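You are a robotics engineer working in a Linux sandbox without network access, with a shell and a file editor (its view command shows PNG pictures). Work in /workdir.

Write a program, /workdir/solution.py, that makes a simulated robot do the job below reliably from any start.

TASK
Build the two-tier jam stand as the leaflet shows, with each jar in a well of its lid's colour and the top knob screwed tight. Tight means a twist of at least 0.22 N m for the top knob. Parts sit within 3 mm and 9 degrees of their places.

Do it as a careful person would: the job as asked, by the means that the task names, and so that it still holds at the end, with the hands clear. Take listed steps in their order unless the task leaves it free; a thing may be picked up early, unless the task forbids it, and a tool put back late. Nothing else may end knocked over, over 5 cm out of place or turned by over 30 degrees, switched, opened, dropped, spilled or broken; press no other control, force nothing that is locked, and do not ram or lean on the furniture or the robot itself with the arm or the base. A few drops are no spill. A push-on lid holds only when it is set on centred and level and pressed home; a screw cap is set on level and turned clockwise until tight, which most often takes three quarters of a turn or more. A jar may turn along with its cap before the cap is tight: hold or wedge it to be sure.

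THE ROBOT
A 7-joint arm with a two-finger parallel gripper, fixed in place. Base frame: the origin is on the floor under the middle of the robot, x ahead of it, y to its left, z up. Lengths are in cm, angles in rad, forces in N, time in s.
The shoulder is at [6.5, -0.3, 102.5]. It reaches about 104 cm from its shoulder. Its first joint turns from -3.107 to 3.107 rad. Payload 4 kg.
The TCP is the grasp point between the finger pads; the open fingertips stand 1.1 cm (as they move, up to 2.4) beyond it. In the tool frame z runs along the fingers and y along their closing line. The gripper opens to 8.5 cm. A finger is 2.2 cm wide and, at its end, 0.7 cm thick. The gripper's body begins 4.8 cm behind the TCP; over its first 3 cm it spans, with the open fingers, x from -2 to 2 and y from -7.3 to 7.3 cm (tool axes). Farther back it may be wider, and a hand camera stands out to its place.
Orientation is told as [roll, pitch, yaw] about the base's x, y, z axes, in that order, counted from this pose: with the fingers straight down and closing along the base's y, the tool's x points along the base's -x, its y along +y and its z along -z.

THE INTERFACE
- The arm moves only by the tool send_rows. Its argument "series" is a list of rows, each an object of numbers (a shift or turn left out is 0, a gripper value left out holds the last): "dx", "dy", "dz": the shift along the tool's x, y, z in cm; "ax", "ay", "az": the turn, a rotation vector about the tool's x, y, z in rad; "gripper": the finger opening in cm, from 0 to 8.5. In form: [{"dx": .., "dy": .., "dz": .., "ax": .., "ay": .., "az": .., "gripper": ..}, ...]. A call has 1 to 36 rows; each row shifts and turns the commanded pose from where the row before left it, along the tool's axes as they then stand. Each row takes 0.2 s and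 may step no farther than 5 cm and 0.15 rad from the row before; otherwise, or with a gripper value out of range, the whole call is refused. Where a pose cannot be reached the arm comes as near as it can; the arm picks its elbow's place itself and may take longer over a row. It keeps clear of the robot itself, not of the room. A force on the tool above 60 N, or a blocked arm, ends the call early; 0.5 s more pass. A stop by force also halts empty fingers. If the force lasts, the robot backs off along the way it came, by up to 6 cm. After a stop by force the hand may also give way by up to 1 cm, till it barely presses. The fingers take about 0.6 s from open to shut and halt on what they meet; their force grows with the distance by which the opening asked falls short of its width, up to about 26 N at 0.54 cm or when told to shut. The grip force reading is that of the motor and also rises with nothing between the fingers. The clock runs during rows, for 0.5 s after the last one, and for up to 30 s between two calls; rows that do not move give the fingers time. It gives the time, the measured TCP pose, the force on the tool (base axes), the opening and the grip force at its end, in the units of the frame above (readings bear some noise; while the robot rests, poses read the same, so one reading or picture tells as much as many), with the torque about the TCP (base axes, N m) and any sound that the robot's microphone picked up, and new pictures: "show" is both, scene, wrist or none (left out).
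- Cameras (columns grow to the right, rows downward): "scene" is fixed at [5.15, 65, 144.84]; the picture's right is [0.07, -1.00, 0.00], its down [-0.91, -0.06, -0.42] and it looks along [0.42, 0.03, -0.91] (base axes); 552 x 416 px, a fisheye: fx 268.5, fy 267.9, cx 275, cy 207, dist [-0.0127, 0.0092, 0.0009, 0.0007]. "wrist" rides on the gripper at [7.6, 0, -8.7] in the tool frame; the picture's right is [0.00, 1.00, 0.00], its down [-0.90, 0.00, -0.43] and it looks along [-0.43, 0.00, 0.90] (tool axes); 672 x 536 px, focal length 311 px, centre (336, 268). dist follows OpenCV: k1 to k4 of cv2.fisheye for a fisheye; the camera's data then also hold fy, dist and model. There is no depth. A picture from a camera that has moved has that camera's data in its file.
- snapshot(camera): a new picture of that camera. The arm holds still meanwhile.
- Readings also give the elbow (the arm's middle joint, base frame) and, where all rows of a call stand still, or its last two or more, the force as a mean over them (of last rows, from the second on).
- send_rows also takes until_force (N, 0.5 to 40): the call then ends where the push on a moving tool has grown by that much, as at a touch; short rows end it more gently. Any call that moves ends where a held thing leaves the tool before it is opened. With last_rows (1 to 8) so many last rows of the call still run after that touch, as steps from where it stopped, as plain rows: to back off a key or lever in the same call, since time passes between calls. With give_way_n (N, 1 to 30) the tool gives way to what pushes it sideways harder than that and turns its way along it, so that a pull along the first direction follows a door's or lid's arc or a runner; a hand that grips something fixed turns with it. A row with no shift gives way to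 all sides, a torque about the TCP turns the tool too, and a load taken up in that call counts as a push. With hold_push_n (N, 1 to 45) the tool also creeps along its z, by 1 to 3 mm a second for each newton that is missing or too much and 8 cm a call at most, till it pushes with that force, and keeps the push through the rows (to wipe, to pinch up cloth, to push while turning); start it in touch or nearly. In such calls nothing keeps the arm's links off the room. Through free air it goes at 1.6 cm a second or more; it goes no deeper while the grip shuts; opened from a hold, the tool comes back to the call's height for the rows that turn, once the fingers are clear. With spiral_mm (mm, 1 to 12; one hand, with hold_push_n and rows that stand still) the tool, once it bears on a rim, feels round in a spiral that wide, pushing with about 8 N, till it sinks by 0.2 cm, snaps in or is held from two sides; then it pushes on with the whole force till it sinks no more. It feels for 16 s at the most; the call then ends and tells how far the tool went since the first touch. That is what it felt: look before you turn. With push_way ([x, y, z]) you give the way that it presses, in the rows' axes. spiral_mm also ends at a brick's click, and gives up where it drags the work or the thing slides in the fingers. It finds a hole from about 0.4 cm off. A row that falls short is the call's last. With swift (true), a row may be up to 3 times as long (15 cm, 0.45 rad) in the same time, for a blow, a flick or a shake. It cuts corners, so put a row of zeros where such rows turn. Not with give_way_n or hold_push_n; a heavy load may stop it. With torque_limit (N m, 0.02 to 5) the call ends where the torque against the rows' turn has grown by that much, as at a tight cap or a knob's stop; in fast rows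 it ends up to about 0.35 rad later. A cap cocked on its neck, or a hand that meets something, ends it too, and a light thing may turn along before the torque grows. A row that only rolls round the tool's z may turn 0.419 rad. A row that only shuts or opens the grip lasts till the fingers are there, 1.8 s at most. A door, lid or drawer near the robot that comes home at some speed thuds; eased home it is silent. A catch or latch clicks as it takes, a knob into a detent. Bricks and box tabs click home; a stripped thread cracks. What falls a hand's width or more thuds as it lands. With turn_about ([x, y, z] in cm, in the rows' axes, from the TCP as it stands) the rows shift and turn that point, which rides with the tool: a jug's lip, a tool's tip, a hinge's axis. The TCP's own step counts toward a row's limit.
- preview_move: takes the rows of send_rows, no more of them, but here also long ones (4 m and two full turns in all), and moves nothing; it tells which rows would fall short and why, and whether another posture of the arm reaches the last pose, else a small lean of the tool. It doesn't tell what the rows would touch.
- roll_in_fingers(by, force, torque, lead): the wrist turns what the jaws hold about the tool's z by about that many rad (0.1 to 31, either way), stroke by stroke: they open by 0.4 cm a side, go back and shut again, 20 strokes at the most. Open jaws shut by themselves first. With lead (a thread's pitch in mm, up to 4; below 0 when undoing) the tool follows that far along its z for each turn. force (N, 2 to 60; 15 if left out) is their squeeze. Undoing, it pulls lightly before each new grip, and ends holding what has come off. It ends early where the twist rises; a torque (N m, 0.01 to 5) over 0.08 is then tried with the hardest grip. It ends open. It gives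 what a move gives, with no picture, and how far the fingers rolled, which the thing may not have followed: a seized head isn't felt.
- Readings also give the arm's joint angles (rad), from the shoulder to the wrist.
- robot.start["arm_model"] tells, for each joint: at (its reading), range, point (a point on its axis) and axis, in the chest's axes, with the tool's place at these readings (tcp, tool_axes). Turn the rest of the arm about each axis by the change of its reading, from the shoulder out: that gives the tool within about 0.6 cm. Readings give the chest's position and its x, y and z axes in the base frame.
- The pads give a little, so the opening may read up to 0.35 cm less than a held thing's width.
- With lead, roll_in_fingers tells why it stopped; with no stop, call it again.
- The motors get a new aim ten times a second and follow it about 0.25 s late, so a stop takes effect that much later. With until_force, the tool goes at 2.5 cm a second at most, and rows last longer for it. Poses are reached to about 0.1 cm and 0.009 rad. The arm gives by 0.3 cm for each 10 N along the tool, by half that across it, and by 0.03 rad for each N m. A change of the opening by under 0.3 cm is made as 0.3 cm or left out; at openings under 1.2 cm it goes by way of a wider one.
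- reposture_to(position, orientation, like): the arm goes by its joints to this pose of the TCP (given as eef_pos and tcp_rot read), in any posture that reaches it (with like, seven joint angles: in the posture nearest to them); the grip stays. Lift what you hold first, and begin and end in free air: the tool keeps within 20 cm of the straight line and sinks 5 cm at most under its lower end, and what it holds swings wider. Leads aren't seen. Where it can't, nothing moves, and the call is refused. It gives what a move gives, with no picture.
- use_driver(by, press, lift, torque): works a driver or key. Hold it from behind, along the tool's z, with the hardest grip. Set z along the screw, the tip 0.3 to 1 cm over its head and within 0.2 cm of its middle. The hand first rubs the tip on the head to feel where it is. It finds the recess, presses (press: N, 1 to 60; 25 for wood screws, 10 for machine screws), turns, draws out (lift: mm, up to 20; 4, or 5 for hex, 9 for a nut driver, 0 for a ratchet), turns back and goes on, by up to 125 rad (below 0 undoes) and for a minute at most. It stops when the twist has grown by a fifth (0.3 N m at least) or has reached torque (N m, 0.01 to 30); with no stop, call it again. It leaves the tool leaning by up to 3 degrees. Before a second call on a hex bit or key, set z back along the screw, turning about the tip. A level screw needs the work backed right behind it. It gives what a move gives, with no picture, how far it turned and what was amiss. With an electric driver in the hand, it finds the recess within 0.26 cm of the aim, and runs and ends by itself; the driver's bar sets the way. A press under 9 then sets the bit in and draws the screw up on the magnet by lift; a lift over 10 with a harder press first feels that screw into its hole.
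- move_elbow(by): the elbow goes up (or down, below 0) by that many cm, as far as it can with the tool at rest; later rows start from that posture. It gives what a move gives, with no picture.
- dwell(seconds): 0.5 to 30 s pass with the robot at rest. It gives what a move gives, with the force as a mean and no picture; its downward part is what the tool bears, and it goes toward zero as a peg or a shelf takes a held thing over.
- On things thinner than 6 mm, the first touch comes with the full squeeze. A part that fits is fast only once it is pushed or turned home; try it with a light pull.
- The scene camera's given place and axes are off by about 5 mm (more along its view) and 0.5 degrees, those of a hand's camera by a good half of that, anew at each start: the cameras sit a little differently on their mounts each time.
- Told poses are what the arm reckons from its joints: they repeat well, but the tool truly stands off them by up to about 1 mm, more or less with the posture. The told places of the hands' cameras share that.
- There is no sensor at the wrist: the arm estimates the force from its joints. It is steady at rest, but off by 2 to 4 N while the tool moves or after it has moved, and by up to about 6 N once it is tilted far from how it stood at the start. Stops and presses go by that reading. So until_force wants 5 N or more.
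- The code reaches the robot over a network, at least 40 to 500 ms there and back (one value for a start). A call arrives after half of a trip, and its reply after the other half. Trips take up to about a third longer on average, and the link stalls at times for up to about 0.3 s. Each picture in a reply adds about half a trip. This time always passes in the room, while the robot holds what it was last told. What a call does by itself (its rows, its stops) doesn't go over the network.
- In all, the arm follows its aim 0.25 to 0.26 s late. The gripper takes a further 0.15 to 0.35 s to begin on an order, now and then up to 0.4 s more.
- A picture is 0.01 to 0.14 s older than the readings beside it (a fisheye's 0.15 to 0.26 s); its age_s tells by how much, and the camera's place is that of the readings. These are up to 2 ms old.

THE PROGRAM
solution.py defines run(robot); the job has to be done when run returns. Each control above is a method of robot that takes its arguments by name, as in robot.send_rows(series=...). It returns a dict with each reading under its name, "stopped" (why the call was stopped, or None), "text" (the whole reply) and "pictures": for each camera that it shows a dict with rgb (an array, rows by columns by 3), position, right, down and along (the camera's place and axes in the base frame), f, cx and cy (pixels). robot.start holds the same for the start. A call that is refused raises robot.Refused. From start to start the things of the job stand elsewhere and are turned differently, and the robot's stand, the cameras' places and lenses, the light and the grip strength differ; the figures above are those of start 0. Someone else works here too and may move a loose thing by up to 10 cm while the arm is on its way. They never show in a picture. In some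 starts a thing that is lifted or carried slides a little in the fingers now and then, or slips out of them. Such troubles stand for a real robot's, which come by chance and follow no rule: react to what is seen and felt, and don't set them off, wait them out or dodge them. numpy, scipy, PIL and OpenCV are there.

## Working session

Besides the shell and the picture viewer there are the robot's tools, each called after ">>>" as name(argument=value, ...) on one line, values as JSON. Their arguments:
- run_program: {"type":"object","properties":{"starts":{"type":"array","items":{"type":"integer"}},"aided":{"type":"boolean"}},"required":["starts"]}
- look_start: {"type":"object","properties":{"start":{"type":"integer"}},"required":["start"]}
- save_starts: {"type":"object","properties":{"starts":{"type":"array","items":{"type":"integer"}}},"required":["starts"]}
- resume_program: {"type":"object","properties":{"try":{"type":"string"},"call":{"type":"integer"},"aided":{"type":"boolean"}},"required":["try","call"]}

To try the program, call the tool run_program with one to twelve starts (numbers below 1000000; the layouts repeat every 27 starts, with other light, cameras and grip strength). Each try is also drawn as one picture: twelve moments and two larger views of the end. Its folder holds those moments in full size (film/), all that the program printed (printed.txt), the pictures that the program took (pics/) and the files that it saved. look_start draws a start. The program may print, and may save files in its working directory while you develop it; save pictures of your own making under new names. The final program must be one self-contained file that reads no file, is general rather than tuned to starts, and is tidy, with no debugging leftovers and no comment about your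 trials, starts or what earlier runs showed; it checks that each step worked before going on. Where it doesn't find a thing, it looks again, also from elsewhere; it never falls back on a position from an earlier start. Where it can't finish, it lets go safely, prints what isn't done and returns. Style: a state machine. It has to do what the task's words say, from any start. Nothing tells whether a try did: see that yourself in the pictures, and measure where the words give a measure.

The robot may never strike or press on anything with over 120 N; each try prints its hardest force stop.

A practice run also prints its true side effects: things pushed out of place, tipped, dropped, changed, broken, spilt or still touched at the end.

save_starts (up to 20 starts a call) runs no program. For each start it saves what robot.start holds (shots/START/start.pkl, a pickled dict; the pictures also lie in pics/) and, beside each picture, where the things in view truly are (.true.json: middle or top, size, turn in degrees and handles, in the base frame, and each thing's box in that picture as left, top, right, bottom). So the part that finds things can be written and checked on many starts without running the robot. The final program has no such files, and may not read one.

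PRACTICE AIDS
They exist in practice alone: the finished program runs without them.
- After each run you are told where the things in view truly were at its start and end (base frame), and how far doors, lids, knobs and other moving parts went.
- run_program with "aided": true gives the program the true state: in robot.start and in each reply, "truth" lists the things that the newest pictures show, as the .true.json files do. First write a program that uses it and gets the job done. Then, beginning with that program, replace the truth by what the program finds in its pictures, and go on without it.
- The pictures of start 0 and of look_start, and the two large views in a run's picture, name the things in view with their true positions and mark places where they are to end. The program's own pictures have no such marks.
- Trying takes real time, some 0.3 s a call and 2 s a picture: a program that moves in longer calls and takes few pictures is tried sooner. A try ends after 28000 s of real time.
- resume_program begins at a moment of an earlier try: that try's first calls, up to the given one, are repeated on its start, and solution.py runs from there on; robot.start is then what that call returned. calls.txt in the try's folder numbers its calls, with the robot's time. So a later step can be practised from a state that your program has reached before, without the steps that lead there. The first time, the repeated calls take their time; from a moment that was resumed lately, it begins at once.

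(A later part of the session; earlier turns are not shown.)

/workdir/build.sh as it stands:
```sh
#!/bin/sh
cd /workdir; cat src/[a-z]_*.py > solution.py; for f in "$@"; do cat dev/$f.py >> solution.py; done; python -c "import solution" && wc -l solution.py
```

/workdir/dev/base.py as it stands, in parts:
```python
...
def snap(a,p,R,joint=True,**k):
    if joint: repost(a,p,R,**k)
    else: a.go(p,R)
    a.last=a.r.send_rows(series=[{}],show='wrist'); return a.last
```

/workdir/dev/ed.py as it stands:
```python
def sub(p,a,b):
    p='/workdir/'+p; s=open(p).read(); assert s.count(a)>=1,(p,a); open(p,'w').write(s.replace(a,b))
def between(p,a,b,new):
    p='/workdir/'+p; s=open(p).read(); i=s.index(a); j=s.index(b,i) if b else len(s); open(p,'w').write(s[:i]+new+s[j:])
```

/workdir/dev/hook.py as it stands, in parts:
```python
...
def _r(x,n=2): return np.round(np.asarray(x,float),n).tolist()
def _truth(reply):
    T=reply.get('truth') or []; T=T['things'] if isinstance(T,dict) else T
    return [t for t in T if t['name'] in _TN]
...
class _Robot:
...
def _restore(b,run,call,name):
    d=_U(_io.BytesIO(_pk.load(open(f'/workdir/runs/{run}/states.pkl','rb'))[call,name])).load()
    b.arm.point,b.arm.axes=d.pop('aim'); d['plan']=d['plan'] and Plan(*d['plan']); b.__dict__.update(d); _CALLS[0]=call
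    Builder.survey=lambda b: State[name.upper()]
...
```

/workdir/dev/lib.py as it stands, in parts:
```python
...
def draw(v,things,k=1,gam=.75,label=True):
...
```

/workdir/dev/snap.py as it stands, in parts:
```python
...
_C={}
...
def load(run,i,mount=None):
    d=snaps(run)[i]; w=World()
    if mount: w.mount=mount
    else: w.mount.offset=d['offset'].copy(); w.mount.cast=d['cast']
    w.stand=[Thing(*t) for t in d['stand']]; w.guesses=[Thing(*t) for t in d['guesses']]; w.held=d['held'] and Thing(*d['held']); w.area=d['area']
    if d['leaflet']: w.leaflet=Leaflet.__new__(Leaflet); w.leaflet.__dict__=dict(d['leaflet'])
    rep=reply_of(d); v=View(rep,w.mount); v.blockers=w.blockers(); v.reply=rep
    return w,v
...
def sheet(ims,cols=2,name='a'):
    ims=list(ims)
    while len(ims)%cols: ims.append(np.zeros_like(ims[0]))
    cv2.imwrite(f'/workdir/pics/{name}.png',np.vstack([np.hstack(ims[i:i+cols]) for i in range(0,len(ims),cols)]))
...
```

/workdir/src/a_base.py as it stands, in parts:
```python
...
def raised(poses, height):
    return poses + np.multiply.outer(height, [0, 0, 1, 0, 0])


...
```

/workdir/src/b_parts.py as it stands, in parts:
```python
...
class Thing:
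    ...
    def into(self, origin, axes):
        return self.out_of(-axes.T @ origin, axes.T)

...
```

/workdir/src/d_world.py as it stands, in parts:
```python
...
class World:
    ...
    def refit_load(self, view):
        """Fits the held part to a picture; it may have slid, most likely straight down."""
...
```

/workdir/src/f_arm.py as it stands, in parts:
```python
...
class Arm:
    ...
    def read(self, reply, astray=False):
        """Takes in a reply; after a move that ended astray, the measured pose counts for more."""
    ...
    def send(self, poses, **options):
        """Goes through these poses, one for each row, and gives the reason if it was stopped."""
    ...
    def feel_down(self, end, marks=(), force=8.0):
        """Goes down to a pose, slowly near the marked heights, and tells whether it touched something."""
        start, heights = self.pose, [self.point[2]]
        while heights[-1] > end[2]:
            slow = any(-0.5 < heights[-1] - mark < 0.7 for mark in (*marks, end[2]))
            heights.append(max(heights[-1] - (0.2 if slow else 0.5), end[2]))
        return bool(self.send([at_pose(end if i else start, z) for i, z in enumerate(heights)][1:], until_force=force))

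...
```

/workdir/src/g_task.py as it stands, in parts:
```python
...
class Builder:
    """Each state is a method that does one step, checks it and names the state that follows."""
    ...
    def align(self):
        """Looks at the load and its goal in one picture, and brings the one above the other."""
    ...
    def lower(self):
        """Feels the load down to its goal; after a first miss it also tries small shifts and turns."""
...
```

```bash
cd /workdir && cat dev/hook.py dev/snap.py dev/ev.sh dev/t_sim.py dev/lib.py dev/data.py dev/ed.py; ls runs; df -h . | tail -1; du -sh runs
```

```text
# ================================================================ development hook
import pickle as _pk, time as _tm
_TN={'jam stand foot':FOOT,'large tier':LARGE,'small tier':SMALL,'strawberry jam jar':RED,'marmalade jar':ORANGE,'grape jelly jar':PURPLE,'short black sleeve':BLACK,'long brass sleeve':BRASS,'green sleeve':GREEN,'thick washer':WASHER,'top knob':KNOB}
_LOG=open('log.txt','w'); _SNAP=[]; _B=[None]; _CALLS=[0]
def _log(*a): print(*a,file=_LOG,flush=True)
def _r(x,n=2): return np.round(np.asarray(x,float),n).tolist()
def _truth(reply):
    T=reply.get('truth') or []; T=T['things'] if isinstance(T,dict) else T
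    return [t for t in T if t['name'] in _TN]
def _err(thing,reply=None):
    T=[t for t in _truth(reply or _B[0].arm.reply) if _TN[t['name']]==thing.kind]
    if not T: return 'n/a'
    m=thing.middle; t=min(T,key=lambda t:np.linalg.norm(np.array(t['centre'])-m))
    s=f"err{_r(m-t['centre'])} tilt {t.get('tilt')}/{np.degrees(thing.lean):.1f}"
    if thing.radius>5: s+=f" dyaw {np.degrees(wrap(thing.yaw-np.radians(t['yaw']),np.pi/2)):.1f}"
    return s
def _dump(t): return t and (t.kind,t.origin.copy(),t.axes.copy(),float(t.score))
class _Robot:
    def __init__(s,r): s._r=r; s.start=r.start; s.Refused=r.Refused
    def __getattr__(s,name):
        def call(**k):
            try: rep=getattr(s._r,name)(**k)
            except s._r.Refused as e: _log('    REFUSED',name,str(e)[:200]); raise
            _CALLS[0]+=1
            extra=[l for l in rep['text'].split('\n') if any(w in l for w in('reach','sound','thud','click','crack','short'))]
            if rep['stopped'] or extra or name=='roll_in_fingers' or 'hold_push_n' in k: _log(f"    #{_CALLS[0]} {name} t{rep.get('time_s')} pos{rep['eef_pos']} F{rep['contact_force']} M{rep['moment']} w{rep['grip_width']}",rep['stopped'],extra, rep['text'][rep['text'].find('chest axes')+60:][:400].replace('\n',' | ') if name=='roll_in_fingers' or 'hold_push_n' in k else '')
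            return rep
        return call
def _wrap(cls,name,after):
    f=getattr(cls,name)
    def g(self,*a,**k):
        out=f(self,*a,**k); after(self,out,*a); return out
    setattr(cls,name,g)
def _pic(b,view):
    w=b.world; rep=dict(b.arm.reply); p=dict(rep['pictures']['wrist']); p['rgb']=cv2.imencode('.png',np.asarray(p['rgb'],np.uint8))[1]; rep['pictures']={'wrist':p}
    _SNAP.append(dict(reply=rep,offset=w.mount.offset.copy(),cast=w.mount.cast.copy(),stand=[_dump(t) for t in w.stand],guesses=[_dump(t) for t in w.guesses],held=_dump(w.held),leaflet=w.leaflet and dict(w.leaflet.__dict__),area=w.area,state=_STATE[0],job=b.job and _dump(b.job.thing)))
    _log(f'  pic {len(_SNAP)-1}',*(['ODD',_odd(rep)] if _odd(rep) else []))
_STATE=['']
_wrap(Builder,'picture',_pic)
_wrap(World,'refit_load',lambda w,o,v:_log('    load',_err(w.held),'sup %.2f cov %.2f'%(o,v.coverage(w.held)),'slid %.2f'%np.linalg.norm(_B[0].load.out_of(v.tcp,v.tool).origin-w.held.origin)))
_wrap(World,'refit_knob',lambda w,o,v,k:_log('    knob z %.2f sup %.2f'%(k.origin[2],o)))
_wrap(World,'confirms',lambda w,o,v,t:_log('    confirms',o,t.kind,_err(t),'sup %.2f cov %.2f'%(v.support(t),v.coverage(t))))
_wrap(World,'find_stand',lambda w,o,v:_log('    find_stand',o,_err(w.stand[0])))
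_wrap(World,'check_jars',lambda w,o,v:_log('    jars',[round(float(t.score),2) for t in w.stand if t.kind in JARS],'loose',[(t.kind,_r(t.origin),round(float(t.score),2)) for t in w.guesses if t.origin[2]>75]))
def _odd(rep): return [(_TN[t['name']],t['centre'],t.get('tilt')) for t in _truth(rep) if (t.get('tilt') or 0)>6]
_wrap(World,'refit_post',lambda w,o,v:_log('    post',_err(w.stand[0]),'sup %.2f cov %.2f'%(v.support(w.stand[0]),v.coverage(w.stand[0]))))
_wrap(World,'refit_tier',lambda w,o,v,t:_log('    tier',_err(t),'sup %.2f cov %.2f'%(v.support(t),v.coverage(t))))
_wrap(World,'stand_is_there',lambda w,o,v:_log('    stand',o,w.landmark(v).kind,'sup %.2f cov %.2f'%(v.support(w.landmark(v)),v.coverage(w.landmark(v))),_err(w.landmark(v))))
_wrap(World,'calibrate',lambda w,o,*a:_log('    mount',_r(w.mount.offset,4),'missing',dict(w.wanted()-Counter(t.kind for t in w.loose())),'low',[(t.kind,round(float(t.score),2)) for t in w.loose() if t.score<.55]))
import io as _io
_SAVED={}; _RESUME=None; _ALL=Counter()
class _P(_pk.Pickler):
    def persistent_id(s,o): return o.__name__ if isinstance(o,type) and globals().get(o.__name__) is o and o is not Counter else None
class _U(_pk.Unpickler):
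    def persistent_load(s,n): return globals()[n]
def _save(b,name):
    d={k:v for k,v in b.__dict__.items() if k not in('robot','arm','views','visits','plan')}; d['plan']=b.plan and tuple(b.plan); d['aim']=(b.arm.point,b.arm.axes)
    f=_io.BytesIO(); _P(f).dump(d); _SAVED[_CALLS[0],name]=f.getvalue()
def _restore(b,run,call,name):
    d=_U(_io.BytesIO(_pk.load(open(f'/workdir/runs/{run}/states.pkl','rb'))[call,name])).load()
    b.arm.point,b.arm.axes=d.pop('aim'); d['plan']=d['plan'] and Plan(*d['plan']); b.__dict__.update(d); _CALLS[0]=call
    Builder.survey=lambda b: State[name.upper()]
def _state(name):
    f=getattr(Builder,name)
    def g(b):
        _save(b,name); _STATE[0]=name; t0=_tm.process_time()
        if name=='recover' and b.load: _log('    truth of load',_err(b.load.out_of(*tool_pose(b.arm.reply))),'load at',_r(b.load.out_of(*tool_pose(b.arm.reply)).origin,1))
        _log(f"{name.upper()} #{_CALLS[0]} t{b.arm.reply.get('time_s')} pose{_r(b.arm.pose)}")
        out=f(b); j=b.job
        if name=='choose' and j and out is State.APPROACH: _log(f"  JOB {j.kind} {'' if j.base else 'ASIDE'} from{_r(j.thing.origin,1)} score {j.thing.score:.2f} to{_r(j.goal().origin,1)} grip h{b.plan.grip[3]-azimuth(b.plan.grip):.2f} t{b.plan.grip[4]:.2f} cpu {_tm.process_time()-t0:.1f}")
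        if name=='approach': _log('    thing',_err(j.thing),'score %.2f'%j.thing.score)
        if name=='study': _log('    foot',_err(b.world.stand[0]))
        if name=='grasp': _log('    width',b.arm.width)
        if name=='grasp' and b.load: _log('    gripped',_err(b.load.out_of(*tool_pose(b.arm.reply))),b.arm.reply['grip_force'])
        if name=='carry' and b.load: _log('    carried',_err(b.load.out_of(*tool_pose(b.arm.reply))),b.arm.width,b.arm.reply['contact_force'])
        if name=='lower' and b.load: _log('    lowered',_err(b.load.out_of(*tool_pose(b.arm.reply))),'above goal %.2f'%(b.load.out_of(*tool_pose(b.arm.reply)).origin[2]-j.goal().origin[2]),b.arm.reply['contact_force'])
        if name=='search': _log('    missing',dict(b.world.missing()))
        _ALL[name]+=1
        return out
    setattr(Builder,name,g)
for _s in State:
    if hasattr(Builder,_s.name.lower()): _state(_s.name.lower())
def run(robot):
    b=_B[0]=Builder(_Robot(robot)); t0=_tm.time()
    if _RESUME: _restore(b,*_RESUME)
    try: b.work()
    finally:
        _pk.dump(_SAVED,open('states.pkl','wb'))
        _log('END real',round(_tm.time()-t0),'cpu',round(_tm.process_time()),dict(_ALL)); _pk.dump(_SNAP,open('snaps.pkl','wb'))
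        print('end',{k:v for k,v in _ALL.items() if k in('search','study','grasp','lower','recover','tighten','inspect','find_stand')})
exec(open('/workdir/dev/lib.py').read())
_C={}
def snaps(run):
    if run not in _C: _C[run]=pickle.load(open(glob.glob(f'/workdir/runs/{run}*/snaps.pkl')[0] if '_' not in run else f'/workdir/runs/{run}/snaps.pkl','rb'))
    return _C[run]
def reply_of(d):
    rep=dict(d['reply']); p=dict(rep['pictures']['wrist']); p['rgb']=cv2.imdecode(p['rgb'],1); rep['pictures']={'wrist':p}; return rep
def load(run,i,mount=None):
    d=snaps(run)[i]; w=World()
    if mount: w.mount=mount
    else: w.mount.offset=d['offset'].copy(); w.mount.cast=d['cast']
    w.stand=[Thing(*t) for t in d['stand']]; w.guesses=[Thing(*t) for t in d['guesses']]; w.held=d['held'] and Thing(*d['held']); w.area=d['area']
    if d['leaflet']: w.leaflet=Leaflet.__new__(Leaflet); w.leaflet.__dict__=dict(d['leaflet'])
    rep=reply_of(d); v=View(rep,w.mount); v.blockers=w.blockers(); v.reply=rep
    return w,v
def truths(v):
    T=v.reply.get('truth') or []; T=T['things'] if isinstance(T,dict) else T
    return [t for t in T if t['name'] in TN]
def true_of(v,thing):
    T=[t for t in truths(v) if TN[t['name']]==thing.kind]
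    return min(T,key=lambda t:np.linalg.norm(np.array(t['centre'])-thing.middle)) if T else None
def sheet(ims,cols=2,name='a'):
    ims=list(ims)
    while len(ims)%cols: ims.append(np.zeros_like(ims[0]))
    cv2.imwrite(f'/workdir/pics/{name}.png',np.vstack([np.hstack(ims[i:i+cols]) for i in range(0,len(ims),cols)]))
def label(im,s): cv2.putText(im,str(s),(8,22),0,.7,(0,255,255),2); return im
if __name__=='__main__' and len(sys.argv)>2:
    out=[]
    for a in sys.argv[2:]:
        w,v=load(sys.argv[1],int(a.rstrip('r'))); out.append(label(draw(v,[] if a[-1]=='r' else w.blockers()+w.loose(),label=False),a))
    sheet(out,2 if len(out)<5 else 3)
#!/bin/sh
# events of interest in runs
for d in "$@"; do echo "=== $d"; awk '
/JOB/{job=$2" "$3" "($4=="ASIDE"?"aside":"")" "$(NF-2); n++}
/^[A-Z_]+ #/{st=$1; call=$2}
/ slid /{ if ($NF>0.3) print n, job, "SLID", $0}
/left the tool|out of reach|thud|crack|truth of load|find_stand|confirms False|stand False|missing \{.[a-z]|loose \[\(/{print n, job, st, call, $0}
/lowered/{ for(i=1;i<=NF;i++) if($i=="goal") g=$(i+1); if (g>0.3 && job !~ /knob|foot/) print n, job, $0}
/ODD/{ if ($0!~last || last=="") print n, $0; last=substr($0,index($0,"ODD")+7,12)}
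/^END/{print}' /workdir/runs/$d/log.txt | sed 's/  */ /g; s/; the commanded pose.*//; s/out of reach, approached as far as the arm can//' | cut -c1-${W:-230}; done
exec(open('/workdir/dev/data.py').read())
WS=pickle.load(open('/workdir/dev/worlds.pkl','rb'))
def world(s):
    d=WS[s]; w=World(); w.area=d['area']; w.leaflet=Leaflet.__new__(Leaflet); w.leaflet.__dict__=d['leaflet']
    w.guesses=[Thing(*t) for t in d['things'] if w.leaflet.distance(t[1])>1]
    for t in true_things(s):
        if Counter(x.kind for x in w.guesses)[t.kind]<COUNT[t.kind] and all(apart(x.origin,t.origin)>2 for x in w.guesses): t.score=.8; w.guesses.append(t)
    f=w.loose(FOOT)[0]; w.guesses.remove(f); w.stand=[f]; f.axes=[t for t in true_things(s) if t.kind==FOOT][0].axes
    return w
for s in (map(int,sys.argv[1:]) if sys.argv[1:] else WS):
    w=world(s); out=[]; T0=time.time()
    print(s,'foot r',round(float(radius(w.stand[0].origin))),'missing',dict(w.wanted()-Counter(t.kind for t in w.loose())))
    for n in range(32):
        if not open_places(w): break
        t0=time.time(); job,plan=next_job(w)
        if not job: out.append('STUCK '+open_places(w)[0][0]+str([(round(float(radius(t.origin))),round(float(apart(t.origin,w.stand[0].origin)))) for t in w.loose(open_places(w)[0][0])])); break
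        out.append(f"{'' if job.base else '*'}{job.kind[:3]}(r{radius(job.thing.origin):.0f} h{plan.grip[3]-azimuth(plan.grip):.1f} t{plan.grip[4]:.2f} {time.time()-t0:.0f}s)")
        g=job.goal()
        if not job.base: g.axes=job.thing.axes
        job.thing.take_pose(g)
        if job.base: w.guesses.remove(job.thing); w.stand.append(job.thing)
    print('  ',' '.join(out),round(time.time()-T0),flush=True)
import pickle,json,glob,time,sys
for f in sorted(glob.glob('/workdir/src/[a-z]_*.py')): exec(compile(open(f).read(),f,'exec'))
def truth(s): return json.load(open(f'/workdir/shots/{s%27}/pics/000_scene.true.json'))['things']
TN={'jam stand foot':FOOT,'large tier':LARGE,'small tier':SMALL,'strawberry jam jar':RED,'marmalade jar':ORANGE,'grape jelly jar':PURPLE,'short black sleeve':BLACK,'long brass sleeve':BRASS,'green sleeve':GREEN,'thick washer':WASHER,'top knob':KNOB}
def draw(v,things,k=1,gam=.75,label=True):
    im=cv2.resize(((v.rgb/255)**gam*255).astype(np.uint8)[:,:,::-1],None,fx=k,fy=k,interpolation=cv2.INTER_CUBIC)
    for t in things:
        _,uv,n,w,_=v.trace(t)
        for (x,y),ok,ww in zip(uv,sample(v.clear,uv),w): 
            if abs(x)<2000 and abs(y)<2000 and ww>0 and ok>.99: cv2.circle(im,(int(round((x+.5)*k-.5)),int(round((y+.5)*k-.5))),0 if k<2 else 1,(0,255,0),-1)
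        if label:
            x,y=v.project(t.middle)*k
            if abs(x)<5000 and abs(y)<5000: cv2.putText(im,f'{t.kind[:3]}{t.score:.2f}',(int(x)+12,int(y)),0,.4,(255,255,0),1)
    return im
def learn_cast(V,m): m.learn_cast(V)
SURV=[(int(f.split('start')[1].split('/')[0]),f) for f in sorted(glob.glob('/workdir/runs/009*/shots.pkl')+glob.glob('/workdir/runs/013*/shots.pkl'))]
exec(open('/workdir/dev/lib.py').read()); exec(open('/workdir/dev/known.py').read())
def known(s):
    st=pickle.load(open(f'/workdir/shots/{s}/start.pkl','rb')); e=st['eef_pos']; k=min(KNOWN,key=lambda k:abs(k-e[0]*10-e[1]))
    return KNOWN[k] if abs(k-e[0]*10-e[1])<2 else None
NK=dict(washer=WASHER,knob=KNOB,black=BLACK,green=GREEN,brass=BRASS)
def true_things(s):
    T=[Thing(TN[t['name']],[*t['centre'][:2],74],spin(2,np.radians(t['yaw']))) for t in truth(s)]
    K=known(s) or {}
    T+=[Thing(NK[n],[*xy,74]) for n,xy in K.items() if n!='black' or not any(t.kind==BLACK for t in T)]
    return T
def closeups(s):
    m=Mount(); V=[View(x,m) for x in pickle.load(open(f'/workdir/runs/010_start{s}/shots.pkl','rb'))]; learn_cast(V,m)
    T=true_things(s)
    if s==7:
        V=V[4:]; f=[t for t in T if t.kind==FOOT][0]; f.origin[:2]=50,55.8; f.axes=spin(2,np.radians(-115))
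    if s==0: T=[t for t in T if t.kind!=KNOB]
    return m,V,T
def sub(p,a,b):
    p='/workdir/'+p; s=open(p).read(); assert s.count(a)>=1,(p,a); open(p,'w').write(s.replace(a,b))
def between(p,a,b,new):
    p='/workdir/'+p; s=open(p).read(); i=s.index(a); j=s.index(b,i) if b else len(s); open(p,'w').write(s[:i]+new+s[j:])
003_start4
004_start0
005_start1
006_start1
007_start1
008_start0
009_start10
009_start13
009_start15
009_start19
009_start2
009_start7
010_start0
010_start15
010_start7
011_start3
011_start5
012_start0
013_start1
013_start11
013_start12
013_start16
013_start20
013_start21
013_start25
013_start4
014_start0
014_start1
015_start0
015_start1
015_start2
015_start3
015_start4
015_start5
016_start2
016_start3
016_start4
016_start5
/dev/vda        252G  1.9G   80G   3% /
412M	runs
```

```bash
cd /workdir && python - <<'E'
exec(open('/workdir/dev/ed.py').read())
sub('dev/hook.py',"_pk.dump(_SNAP,open('snaps.pkl','wb'))","[_pk.dump(_SNAP[i:i+20],open(f'snaps{i//20:03}.pkl','wb')) for i in range(0,len(_SNAP),20)]")
sub('dev/hook.py',"pose{_r(b.arm.pose)}\")","pose{_r(b.arm.pose)} q{_r(b.arm.joints,1)}\")")
sub('dev/hook.py',"w{rep['grip_width']}\",","w{rep['grip_width']} q{_r(rep['joint angles'],1)}\",")
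between('dev/snap.py',"    if run not in _C","    return _C[run]","    if run not in _C: _C[run]=[d for f in sorted(glob.glob(f'/workdir/runs/{run}/snaps*.pkl')) for d in pickle.load(open(f,'rb'))]\n")
E
grep -n "TIGHTEN\|LOWER #47\|roll_in\|knob z" runs/016_start5/log.txt | cut -c1-520 | head -40; echo; grep -n "TIGHTEN\|roll_in\|knob z" runs/016_start2/log.txt | cut -c1-620; tail -25 runs/016_start2/calls.txt | cut -c1-200
```

```text
636:LOWER #473 t1155.5 pose[50.95, 30.52, 99.03, 0.6, 0.0]
639:TIGHTEN #474 t1158.1 pose[50.95, 30.51, 97.45, 0.6, 0.0]
640:    #475 roll_in_fingers t1221.2 pos[50.97, 30.56, 97.26] F[-0.3, 1.4, -1.3] M[-0.18, -0.09, 0.2] w5.03 None [] 0]] | fingers rolled: 13.998 | strokes: 6
642:    knob z 93.58 sup 0.68
644:TIGHTEN #476 t1222.1 pose[50.97, 30.56, 97.26, -0.83, -0.01]
645:    #478 roll_in_fingers t1287.3 pos[50.95, 30.59, 97.01] F[-0.1, -0.6, 0.0] M[0.03, 0.06, 0.11] w5.03 None [] 0]] | fingers rolled: 13.998 | strokes: 6
647:    knob z 93.32 sup 0.53
649:TIGHTEN #479 t1288.3 pose[50.95, 30.59, 97.01, -2.26, 0.01]
650:    #481 roll_in_fingers t1356.7 pos[48.28, 31.48, 96.15] F[-1.7, 2.8, 0.5] M[-0.16, 0.08, 0.07] w0.0 the grip shut on nothing [] 0.0, 1.0]] | fingers rolled: 4.485 | strokes: 7 | stopped: the grip shut on nothing
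652:    knob z 93.27 sup 0.67
654:TIGHTEN #482 t1357.6 pose[48.28, 31.48, 96.15, -0.01, -0.02]
655:    #484 roll_in_fingers t1362.0 pos[49.43, 31.06, 96.5] F[-4.7, 5.1, -2.5] M[0.02, 0.05, 0.05] w0.0 the jaws are shut, and hold nothing [] 01, 0.0002, 1.0]] | fingers rolled: 0.0 | strokes: 0 | stopped: the jaws are shut, and hold nothing
657:    knob z 94.66 sup 0.11

685:TIGHTEN #527 t1268.9 pose[62.09, 26.92, 97.44, 0.44, 0.0]
686:    #528 roll_in_fingers t1332.2 pos[62.16, 26.98, 97.13] F[0.0, -1.3, -0.6] M[0.27, 0.05, -0.05] w5.05 None [] 0]] | fingers rolled: 13.998 | strokes: 6
688:    knob z 93.61 sup 0.65
690:TIGHTEN #529 t1333.1 pose[62.16, 26.98, 97.13, -0.99, 0.01]
691:    #531 roll_in_fingers t1398.0 pos[62.17, 26.93, 96.98] F[0.2, -1.7, -0.7] M[0.43, -0.01, 0.11] w5.05 None [] 0]] | fingers rolled: 13.998 | strokes: 6
693:    knob z 93.44 sup 0.67
695:TIGHTEN #532 t1398.9 pose[62.17, 26.93, 96.98, -2.44, 0.0]
696:    #534 roll_in_fingers t1466.9 pos[62.16, 26.97, 96.93] F[1.0, -1.8, -0.8] M[0.29, 0.15, -0.05] w5.05 the twist at the wrist rose to the torque asked for [] 0]] | fingers rolled: 9.652 | strokes: 6 | stopped: the twist at the wrist rose to the torque asked for
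698:    knob z 93.13 sup 0.70
700:TIGHTEN #535 t1467.8 pose[62.16, 26.97, 96.93, 0.13, 0.01]
701:    #537 roll_in_fingers t1482.0 pos[62.13, 26.94, 96.78] F[0.0, -0.4, -0.1] M[-0.01, -0.05, 0.09] w5.0 the twist at the wrist rose to the torque asked for [] 0]] | fingers rolled: 0.017 | strokes: 2 | stopped: the twist at the wrist rose to the torque asked for
703:    knob z 93.11 sup 0.70
521 1252.2 s send_rows
522 1253.5 s send_rows
523 1261.5 s send_rows
524 1262.4 s send_rows
525 1265.2 s send_rows
526 1266.4 s send_rows
527 1268.9 s send_rows
528 1332.2 s roll_in_fingers
529 1333.1 s send_rows
530 1334.5 s send_rows
531 1398.0 s roll_in_fingers
532 1398.9 s send_rows
533 1400.3 s send_rows
534 1466.9 s roll_in_fingers
535 1467.8 s send_rows
536 1469.3 s send_rows
537 1482.0 s roll_in_fingers
538 1483.0 s send_rows
539 1489.5 s send_rows
540 1490.6 s send_rows
541 1497.7 s send_rows
542 1498.6 s send_rows
543 1505.8 s send_rows
544 1506.7 s send_rows
545 1508.9 s send_rows
```

```bash
cd /workdir && grep -n "JOB top" -A32 runs/016_start3/log.txt | cut -c1-420 | head -60; grep -n "roll_in" runs/015_start*/log.txt runs/014*/log.txt | cut -c1-420
```

```text
609:  JOB top knob  from[-2.2, 63.8, 74.0] score 0.75 to[33.0, 55.9, 93.0] grip h0.00 t0.00 cpu 2.5
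610-APPROACH #456 t1165.1 pose[32.93, 55.92, 97.92, 1.12, 0.0]
611-  pic 112
612-    tier err[0.14, -0.12, 0.01] tilt 0/0.1 dyaw -0.2 sup 0.75 cov 0.27
613-    stand True large tier sup 0.59 cov 0.27 err[-0.03, -0.13, 0.01] tilt 0/0.2 dyaw 0.2
614-  pic 113
615-    stand None foot sup 0.00 cov 0.00 err[0.06, -0.15, 0.0] tilt 0/0.0 dyaw -2.5
616-    thing n/a score 0.71
617-GRASP #462 t1182.9 pose[-2.25, 63.72, 83.32, 1.7, 0.0]
618-    width 3.4
619-    gripped n/a 33.9
620-CARRY #467 t1193.7 pose[-2.19, 63.85, 78.62, 1.7, 0.0]
621-    carried n/a 3.4 [0.0, 0.6, -2.3]
622-ALIGN #469 t1204.0 pose[30.89, 51.56, 99.07, 1.12, 0.0]
623-  pic 114
624-    load n/a sup 0.50 cov 0.71 slid 1.64
625-    tier err[0.09, -0.08, 0.02] tilt 0/0.4 dyaw -0.5 sup 0.54 cov 0.48
626-    stand True small tier sup 0.54 cov 0.48 err[0.09, -0.08, 0.02] tilt 0/0.4 dyaw -0.5
627-    post err[0.07, -0.11, 0.0] tilt 0/0.0 dyaw -2.5 sup 0.78 cov 0.25
628-LOWER #471 t1208.3 pose[32.91, 55.88, 100.71, 1.12, 0.0]
629-    #473 send_rows t1212.1 pos[32.91, 55.85, 99.26] F[-1.1, 1.5, -0.9] M[-0.18, -0.26, -0.11] w3.4 stopped in row 9: the force on the tool changed by as much as was asked; the commanded pose now lies on the row's line, as far along as the tool got [] 
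630-    lowered n/a above goal 0.96 [-1.1, 1.5, -0.9]
631-TIGHTEN #473 t1212.1 pose[32.91, 55.85, 99.26, 1.12, 0.01]
632-    #474 roll_in_fingers t1235.4 pos[32.95, 55.92, 98.93] F[0.4, 0.5, -1.4] M[-0.09, 0.13, -0.04] w0.0 the grip shut on nothing ['heard: thud'] 0]] | heard: thud | fingers rolled: 2.967 | strokes: 2 | stopped: the grip shut on nothing
633-  pic 115
634-    knob z 93.88 sup 0.15
635-CHOOSE #475 t1236.4 pose[32.95, 55.92, 98.93, 1.29, 0.0]
636-INSPECT #475 t1236.4 pose[32.95, 55.92, 98.93, 1.29, 0.0]
637-  pic 116
638-    tier err[0.02, -0.01, 0.01] tilt 0/0.5 dyaw -0.3 sup 0.74 cov 0.48
639-    stand True small tier sup 0.74 cov 0.48 err[0.02, -0.01, 0.01] tilt 0/0.5 dyaw -0.3
640-  pic 117
641-    tier err[0.05, -0.06, 0.01] tilt 0/0.3 dyaw -0.4 sup 0.65 cov 0.45
--
681:  JOB top knob  from[27.4, 27.1, 74.0] score 0.32 to[33.0, 55.9, 93.0] grip h0.00 t0.00 cpu 0.1
682-APPROACH #510 t1345.1 pose[26.53, 21.59, 100.0, 1.41, 0.6]
683-  pic 131
684-    stand None large tier sup 0.37 cov 0.07 err[0.04, -0.04, 0.0] tilt 0/0.1 dyaw -0.3
685-  pic 132
686-    stand None foot sup 0.00 cov 0.00 err[0.07, -0.11, 0.0] tilt 0/0.0 dyaw -2.5
687-    thing n/a score 0.00
688-CHOOSE #516 t1359.2 pose[27.58, 27.47, 83.32, 0.9, -0.0]
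689-SEARCH #516 t1359.2 pose[27.58, 27.47, 83.32, 0.9, -0.0]
690-  pic 133
691-    tier err[0.01, 0.02, 0.01] tilt 0/0.3 dyaw -0.4 sup 0.76 cov 0.45
692-    stand True small tier sup 0.76 cov 0.45 err[0.01, 0.02, 0.01] tilt 0/0.3 dyaw -0.4
693-  pic 134
694-    stand None large tier sup 0.77 cov 0.23 err[0.04, -0.04, 0.0] tilt 0/0.1 dyaw -0.3
695-    REFUSED reposture_to it found no way there; nothing moved
696-    #523 send_rows t1383.7 pos[13.52, 30.93, 105.95] F[0.6, 1.7, -1.1] M[0.14, -0.05, -0.26] w8.51 None ["out of reach, approached as far as the arm can: row 12 (row 12: the arm would meet the robot's body; short by 0.6 cm and 0.017 rad)"] 
697-RECOVER #523 t1383.7 pose[13.52, 30.93, 105.95, 0.89, 0.6]
698-CHOOSE #523 t1383.7 pose[13.52, 30.93, 105.95, 0.89, 0.6]
699-SEARCH #523 t1383.7 pose[13.52, 30.93, 105.95, 0.89, 0.6]
700-    REFUSED reposture_to it found no way there; nothing moved
701-    #524 send_rows t1385.0 pos[13.51, 30.93, 105.98] F[0.3, 1.0, -1.1] M[0.21, -0.04, -0.18] w8.51 None ["out of reach, approached as far as the arm can: row 1 (row 1: the arm would meet the robot's body; short by 0.7 cm and 0.017 rad)"] 
702-RECOVER #524 t1385.0 pose[13.51, 30.93, 105.98, 0.89, 0.6]
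703-CHOOSE #524 t1385.0 pose[13.51, 30.93, 105.98, 0.89, 0.6]
704-SEARCH #524 t1385.0 pose[13.51, 30.93, 105.98, 0.89, 0.6]
705-    REFUSED reposture_to it found no way there; nothing moved
706-    #525 send_rows t1386.3 pos[13.51, 30.93, 105.97] F[0.3, 1.1, -1.2] M[0.2, -0.04, -0.18] w8.51 None ["out of reach, approached as far as the arm can: row 1 (row 1: the arm would meet the robot's body; short by 0.7 cm and 0.0 rad)"] 
runs/015_start0/log.txt:502:    #399 roll_in_fingers t965.6 pos[50.56, 45.57, 97.27] F[1.8, 0.6, 3.1] M[-0.19, 0.33, -0.03] w5.05 None [] time_s: 965.6 | eef_pos: [50.56, 45.57, 97.27] | tcp_rot: [-0.009, 0.004, 1.359] | contact_force: [1.8, 0.6, 3.1] | mean force: [1.69, 0.53, 3.05] | moment: [-0.19, 0.33, -0.03] | grip_width: 5.05 | grip_force: 0.0 | joint angles: [0.941, 0.887, 0.428, 0.747, -0.318, 1.555, -2.436]
runs/015_start0/log.txt:504:    #401 roll_in_fingers t1027.2 pos[50.56, 45.6, 97.07] F[2.5, -1.2, 3.3] M[0.16, 0.36, 0.0] w5.05 None [] time_s: 1027.2 | eef_pos: [50.56, 45.6, 97.07] | tcp_rot: [0.014, 0.012, 1.927] | contact_force: [2.5, -1.2, 3.3] | mean force: [2.61, -0.95, 3.39] | moment: [0.16, 0.36, 0.0] | grip_width: 5.05 | grip_force: 0.1 | joint angles: [0.88, 0.899, 0.26, 0.703, -0.195, 1.574, -1.927] | elb
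runs/015_start0/log.txt:506:    #403 roll_in_fingers t1089.5 pos[50.6, 45.58, 96.89] F[0.9, 1.4, 2.0] M[-0.19, 0.15, 0.0] w4.97 None [] time_s: 1089.5 | eef_pos: [50.6, 45.58, 96.89] | tcp_rot: [0.03, 0.005, 2.491] | contact_force: [0.9, 1.4, 2.0] | mean force: [0.81, 1.9, 1.98] | moment: [-0.19, 0.15, 0.0] | grip_width: 4.97 | grip_force: 0.1 | joint angles: [0.843, 0.909, 0.147, 0.677, -0.106, 1.588, -1.401] | elbo
runs/015_start0/log.txt:508:    #405 roll_in_fingers t1116.8 pos[50.58, 45.61, 96.93] F[1.6, 0.5, 1.0] M[-0.09, 0.36, -0.07] w4.97 the twist at the wrist rose to the torque asked for [] time_s: 1116.8 | eef_pos: [50.58, 45.61, 96.93] | tcp_rot: [-0.019, -0.031, -1.586] | contact_force: [1.6, 0.5, 1.0] | mean force: [1.37, 0.36, 1.09] | moment: [-0.09, 0.36, -0.07] | grip_width: 4.97 | grip_force: 0.0 | joint angles: 
runs/015_start0/log.txt:510:    #407 roll_in_fingers t1129.8 pos[50.57, 45.6, 96.94] F[1.0, 1.1, 1.1] M[-0.1, 0.22, -0.11] w5.08 the twist at the wrist rose to the torque asked for [] time_s: 1129.8 | eef_pos: [50.57, 45.6, 96.94] | tcp_rot: [-0.012, -0.033, -1.617] | contact_force: [1.0, 1.1, 1.1] | mean force: [1.05, 1.2, 0.8] | moment: [-0.1, 0.22, -0.11] | grip_width: 5.08 | grip_force: 0.0 | joint angles: [0.735
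runs/015_start0/log.txt:512:    #409 roll_in_fingers t1143.1 pos[50.55, 45.57, 96.94] F[1.7, 1.2, 0.7] M[-0.1, 0.38, 0.04] w5.08 the twist at the wrist rose to the torque asked for [] time_s: 1143.1 | eef_pos: [50.55, 45.57, 96.94] | tcp_rot: [-0.005, -0.031, -1.644] | contact_force: [1.7, 1.2, 0.7] | mean force: [1.79, 1.17, 0.75] | moment: [-0.1, 0.38, 0.04] | grip_width: 5.08 | grip_force: 0.1 | joint angles: [0.7
runs/015_start1/log.txt:504:    #401 roll_in_fingers t984.7 pos[54.94, 22.24, 97.29] F[0.6, -0.1, 2.5] M[-0.19, -0.01, -0.44] w5.04 None [] time_s: 984.7 | eef_pos: [54.94, 22.24, 97.29] | tcp_rot: [-0.007, 0.0, 0.995] | contact_force: [0.6, -0.1, 2.5] | mean force: [0.56, 0.06, 2.38] | moment: [-0.19, -0.01, -0.44] | grip_width: 5.04 | grip_force: 0.1 | joint angles: [0.74, 0.63, 0.569, 1.286, -0.328, 1.312, -2.325]
runs/015_start1/log.txt:506:    #403 roll_in_fingers t1046.3 pos[54.93, 22.22, 97.11] F[0.3, -0.9, 0.1] M[-0.17, 0.19, -0.09] w5.04 None [] time_s: 1046.3 | eef_pos: [54.93, 22.22, 97.11] | tcp_rot: [-0.007, 0.014, 1.559] | contact_force: [0.3, -0.9, 0.1] | mean force: [0.37, -0.78, 0.26] | moment: [-0.17, 0.19, -0.09] | grip_width: 5.04 | grip_force: 0.0 | joint angles: [0.646, 0.609, 0.38, 1.281, -0.206, 1.29, -1.8
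runs/015_start1/log.txt:508:    #405 roll_in_fingers t1108.2 pos[54.93, 22.3, 96.94] F[1.5, -1.7, 2.2] M[0.09, 0.06, -0.14] w5.04 None [] time_s: 1108.2 | eef_pos: [54.93, 22.3, 96.94] | tcp_rot: [0.017, 0.018, 2.124] | contact_force: [1.5, -1.7, 2.2] | mean force: [1.5, -1.71, 2.15] | moment: [0.09, 0.06, -0.14] | grip_width: 5.04 | grip_force: 0.1 | joint angles: [0.572, 0.614, 0.246, 1.258, -0.126, 1.3, -1.351] | 
runs/015_start1/log.txt:510:    #407 roll_in_fingers t1135.5 pos[54.96, 22.29, 96.98] F[1.6, -0.9, 1.8] M[-0.04, 0.2, -0.27] w5.08 the twist at the wrist rose to the torque asked for [] time_s: 1135.5 | eef_pos: [54.96, 22.29, 96.98] | tcp_rot: [0.021, 0.0, -3.101] | contact_force: [1.6, -0.9, 1.8] | mean force: [1.38, -0.77, 1.73] | moment: [-0.04, 0.2, -0.27] | grip_width: 5.08 | grip_force: 0.1 | joint angles: [0.
runs/015_start1/log.txt:512:    #409 roll_in_fingers t1148.5 pos[54.95, 22.25, 96.97] F[1.2, -1.0, 0.3] M[-0.02, 0.17, -0.31] w5.08 the twist at the wrist rose to the torque asked for [] time_s: 1148.5 | eef_pos: [54.95, 22.25, 96.97] | tcp_rot: [0.011, -0.002, 3.116] | contact_force: [1.2, -1.0, 0.3] | mean force: [1.12, -0.97, 0.3] | moment: [-0.02, 0.17, -0.31] | grip_width: 5.08 | grip_force: 0.0 | joint angles: 
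runs/015_start1/log.txt:514:    #411 roll_in_fingers t1161.8 pos[54.94, 22.25, 96.95] F[0.0, -0.4, 0.7] M[-0.03, 0.0, -0.28] w5.08 the twist at the wrist rose to the torque asked for [] time_s: 1161.8 | eef_pos: [54.94, 22.25, 96.95] | tcp_rot: [0.009, -0.002, 3.034] | contact_force: [0.0, -0.4, 0.7] | mean force: [0.14, -0.32, 0.57] | moment: [-0.03, 0.0, -0.28] | grip_width: 5.08 | grip_force: 0.1 | joint angles: [
```

```bash
cd /workdir && cat > dev/exp.py <<'E'

def run(robot):
    b=_B[0]=Builder(_Robot(robot)); _restore(b,'016_start3',469,'align'); arm=b.arm
    def shot(n):
        rep=b.robot.send_rows(series=[{},{},{}],show='both')
        for c in('wrist','scene'): cv2.imwrite(f'x_{n}_{c}.png',np.asarray(rep['pictures'][c]['rgb'],np.uint8)[:,:,::-1])
        print(n,rep['eef_pos'],rep['contact_force'],rep['moment'],rep['grip_width'],_r(rep['joint angles'],1),[(t['name'],t['centre'],t.get('tilt')) for t in _truth(rep) if 'knob' in t['name']])
    def turn(by,**k):
        p=arm.pose; n=int(abs(by)/0.2)+1
        print(' turn',by,arm.send([p+[0,0,0,by*(i+1)/n,0] for i in range(n)],**k))
    try:
        shot(0); b.align(); shot(1); print(b.lower()); shot(2)
        turn(2.6,hold_push_n=5); shot(3)
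        for i in range(4):
            turn(-1.3,hold_push_n=5); shot(4+i)
            p=arm.pose
            print(' pull',arm.send([raised(p,0.1*k) for k in range(1,8)],until_force=10),arm.reply['eef_pos'],arm.reply['contact_force'])
            arm.feel_down(raised(p,-0.05))
    finally:
        _pk.dump(_SNAP,open('snaps000.pkl','wb'))
E
./build.sh hook exp
```

```text
2206 solution.py
```

>>> resume_program(try="016_start3", call=469, aided=true)

```text
start 3: the program ran to its end; ended at 1255 s after 25 calls; force stops 0; side effects: js knob is still touched; picture: runs/017_start3/film.png
truly, at the start (base frame, cm): jam stand foot middle [49.3, 49.9, 84.3], turned -48.0 degrees; large tier middle [18.5, 71.4, 75.4], turned -40.0 degrees; small tier middle [57.6, 32.7, 75.4], turned -38.0 degrees; strawberry jam jar middle [74.1, 2.7, 76.1], turned -72.0 degrees; marmalade jar middle [77.8, 22.2, 76.1], turned 160.0 degrees; strawberry jam jar middle [31.4, 39.9, 76.1], turned -113.0 degrees; marmalade jar middle [44.9, 11.4, 76.1], turned -100.0 degrees; strawberry jam jar middle [51.2, 20.2, 76.1], turned 34.0 degrees; marmalade jar middle [37.6, 21.6, 76.1], turned -100.0 degrees; strawberry jam jar middle [65.9, -4.3, 76.1], turned 42.0 degrees; marmalade jar middle [62.0, 13.0, 76.1], turned -103.0 degrees; grape jelly jar middle [13.3, 48.8, 76.1], turned 60.0 degrees; grape jelly jar middle [57.1, 6.9, 76.1], turned -22.0 degrees; grape jelly jar middle [44.9, 24.9, 76.1], turned 78.0 degrees; grape jelly jar middle [41.5, 40.4, 76.1], turned 124.0 degrees; short black sleeve middle [23.2, 48.4, 75.0], turned -23.0 degrees
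truly, at the end (base frame, cm): large tier middle [32.9, 56.0, 79.4], turned -26.0 degrees; small tier middle [32.9, 56.0, 87.4], turned -27.0 degrees; strawberry jam jar middle [40.8, 52.2, 80.8], turned -24.0 degrees; marmalade jar middle [24.7, 53.1, 80.8], turned -145.0 degrees; marmalade jar middle [41.2, 58.8, 80.8], turned -12.0 degrees; strawberry jam jar middle [25.0, 59.7, 80.8], turned 88.0 degrees; strawberry jam jar middle [29.2, 48.1, 80.8], turned 138.0 degrees; marmalade jar middle [35.7, 47.8, 80.8], turned -60.0 degrees; grape jelly jar middle [28.5, 58.2, 88.8], turned 79.0 degrees; grape jelly jar middle [30.7, 51.6, 88.8], turned 30.0 degrees; grape jelly jar middle [37.4, 53.6, 88.8], turned 135.0 degrees; grape jelly jar middle [35.2, 60.4, 88.8], turned 109.0 degrees; green sleeve middle [32.9, 56.0, 90.5], turned 64.0 degrees; thick washer middle [32.9, 56.1, 92.6], turned 160.0 degrees; top knob middle [33.3, 55.3, 96.4], turned 85.0 degrees; jam stand leaflet middle [66.6, 59.2, 87.3], turned -48.0 degrees
0 [30.86, 51.56, 99.11] [0.0, 0.7, -2.3] [-0.07, -0.12, -0.08] 3.4 [1.2, 0.7, 0.1, 1.1, -0.1, 1.4, 0.1] []
1 [32.88, 55.9, 100.75] [0.2, 0.5, -1.7] [0.04, -0.09, -0.11] 3.4 [1.2, 0.8, 0.1, 0.8, -0.1, 1.6, 0.0] []
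State.TIGHTEN
2 [32.96, 55.79, 99.24] [0.3, 1.9, -1.1] [-0.09, -0.2, 0.0] 3.4 [1.2, 0.8, 0.1, 0.8, -0.1, 1.5, 0.0] []
 turn 2.6 None
3 [32.99, 55.95, 99.25] [1.3, 4.4, 5.0] [-0.17, 0.03, -0.03] 3.37 [1.0, 0.9, -0.4, 0.8, 0.3, 1.6, 2.4] [('top knob', [32.4, 55.6, 96.4], 4)]
 turn -1.3 None
4 [32.88, 55.97, 99.26] [-0.3, 3.2, 4.5] [-0.11, 0.01, -0.13] 3.37 [1.1, 0.8, -0.2, 0.8, 0.1, 1.5, 1.2] []
 pull None [32.91, 55.87, 99.44] [0.0, 1.5, -2.3]
 turn -1.3 None
5 [33.02, 56.09, 99.23] [1.1, 2.3, 4.4] [-0.13, -0.13, -0.03] 3.37 [1.1, 0.8, 0.0, 0.8, -0.0, 1.6, 0.0] []
 pull None [32.94, 55.96, 99.42] [0.6, 1.3, -1.9]
 turn -1.3 None
6 [33.32, 55.94, 99.21] [1.6, 0.2, 3.9] [-0.35, -0.13, -0.01] 3.37 [1.2, 0.8, 0.3, 0.8, -0.2, 1.5, -1.2] []
 pull None [33.04, 56.06, 99.47] [0.8, 1.5, -3.0]
 turn -1.3 None
7 [33.19, 55.93, 99.25] [-1.0, -1.2, 3.2] [-0.15, -0.37, -0.12] 3.37 [1.3, 0.8, 0.5, 0.8, -0.4, 1.6, -2.4] [('top knob', [33.3, 55.3, 96.4], 4)]
 pull None [33.14, 56.01, 99.48] [0.1, 1.6, -2.8]
```

```bash
cd /workdir && cat runs/017_start3/log.txt | cut -c1-200 | head; python - <<'E'
import sys; sys.argv=['x']
exec(open('/workdir/dev/snap.py').read())
w,v=load('017_start3',0); print(w.refit_load(v), w.held.origin, w.held.into(v.tcp,v.tool).origin)
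a=draw(v,[w.held],k=2,label=False)[400:1072,336:1008]
ims=[a]+[cv2.resize(cv2.imread(f'runs/017_start3/x_{n}_wrist.png'),None,fx=2,fy=2,interpolation=cv2.INTER_CUBIC)[400:1072,336:1008] for n in (0,2,3)]
sheet(ims)
E
```

```text
ALIGN #470 t1204.0 pose[30.89, 51.56, 99.07, 1.12, 0.0] q[1.2, 0.7, 0.1, 1.1, -0.1, 1.4, 0.1]
  pic 0
    load n/a sup 0.50 cov 0.71 slid 1.63
    tier err[0.11, -0.1, 0.02] tilt 0/0.3 dyaw -0.5 sup 0.53 cov 0.48
    stand True small tier sup 0.53 cov 0.48 err[0.11, -0.1, 0.02] tilt 0/0.3 dyaw -0.5
    post err[0.08, -0.13, 0.0] tilt 0/0.0 dyaw -2.5 sup 0.79 cov 0.25
LOWER #473 t1209.9 pose[32.9, 55.91, 100.7, 1.13, 0.0] q[1.2, 0.8, 0.1, 0.8, -0.1, 1.6, 0.0]
    #475 send_rows t1215.5 pos[32.97, 55.77, 99.24] F[-0.4, 1.4, -0.4] M[-0.15, -0.27, -0.08] w3.4 q[1.2, 0.8, 0.1, 0.8, -0.1, 1.5, 0.0] stopped in row 9: the force on the tool changed by as much as w
    lowered n/a above goal 0.95 [-0.4, 1.4, -0.4]
    #477 send_rows t1221.9 pos[33.0, 55.96, 99.25] F[1.4, 4.5, 4.9] M[-0.14, 0.04, -0.02] w3.37 q[1.0, 0.9, -0.4, 0.8, 0.3, 1.6, 2.4] None [] 0]]
0.5040745600472918 [30.90606619 51.55585188 93.81463991] [-5.04726448e-03  5.39328161e-02  5.28528489e+00]
```

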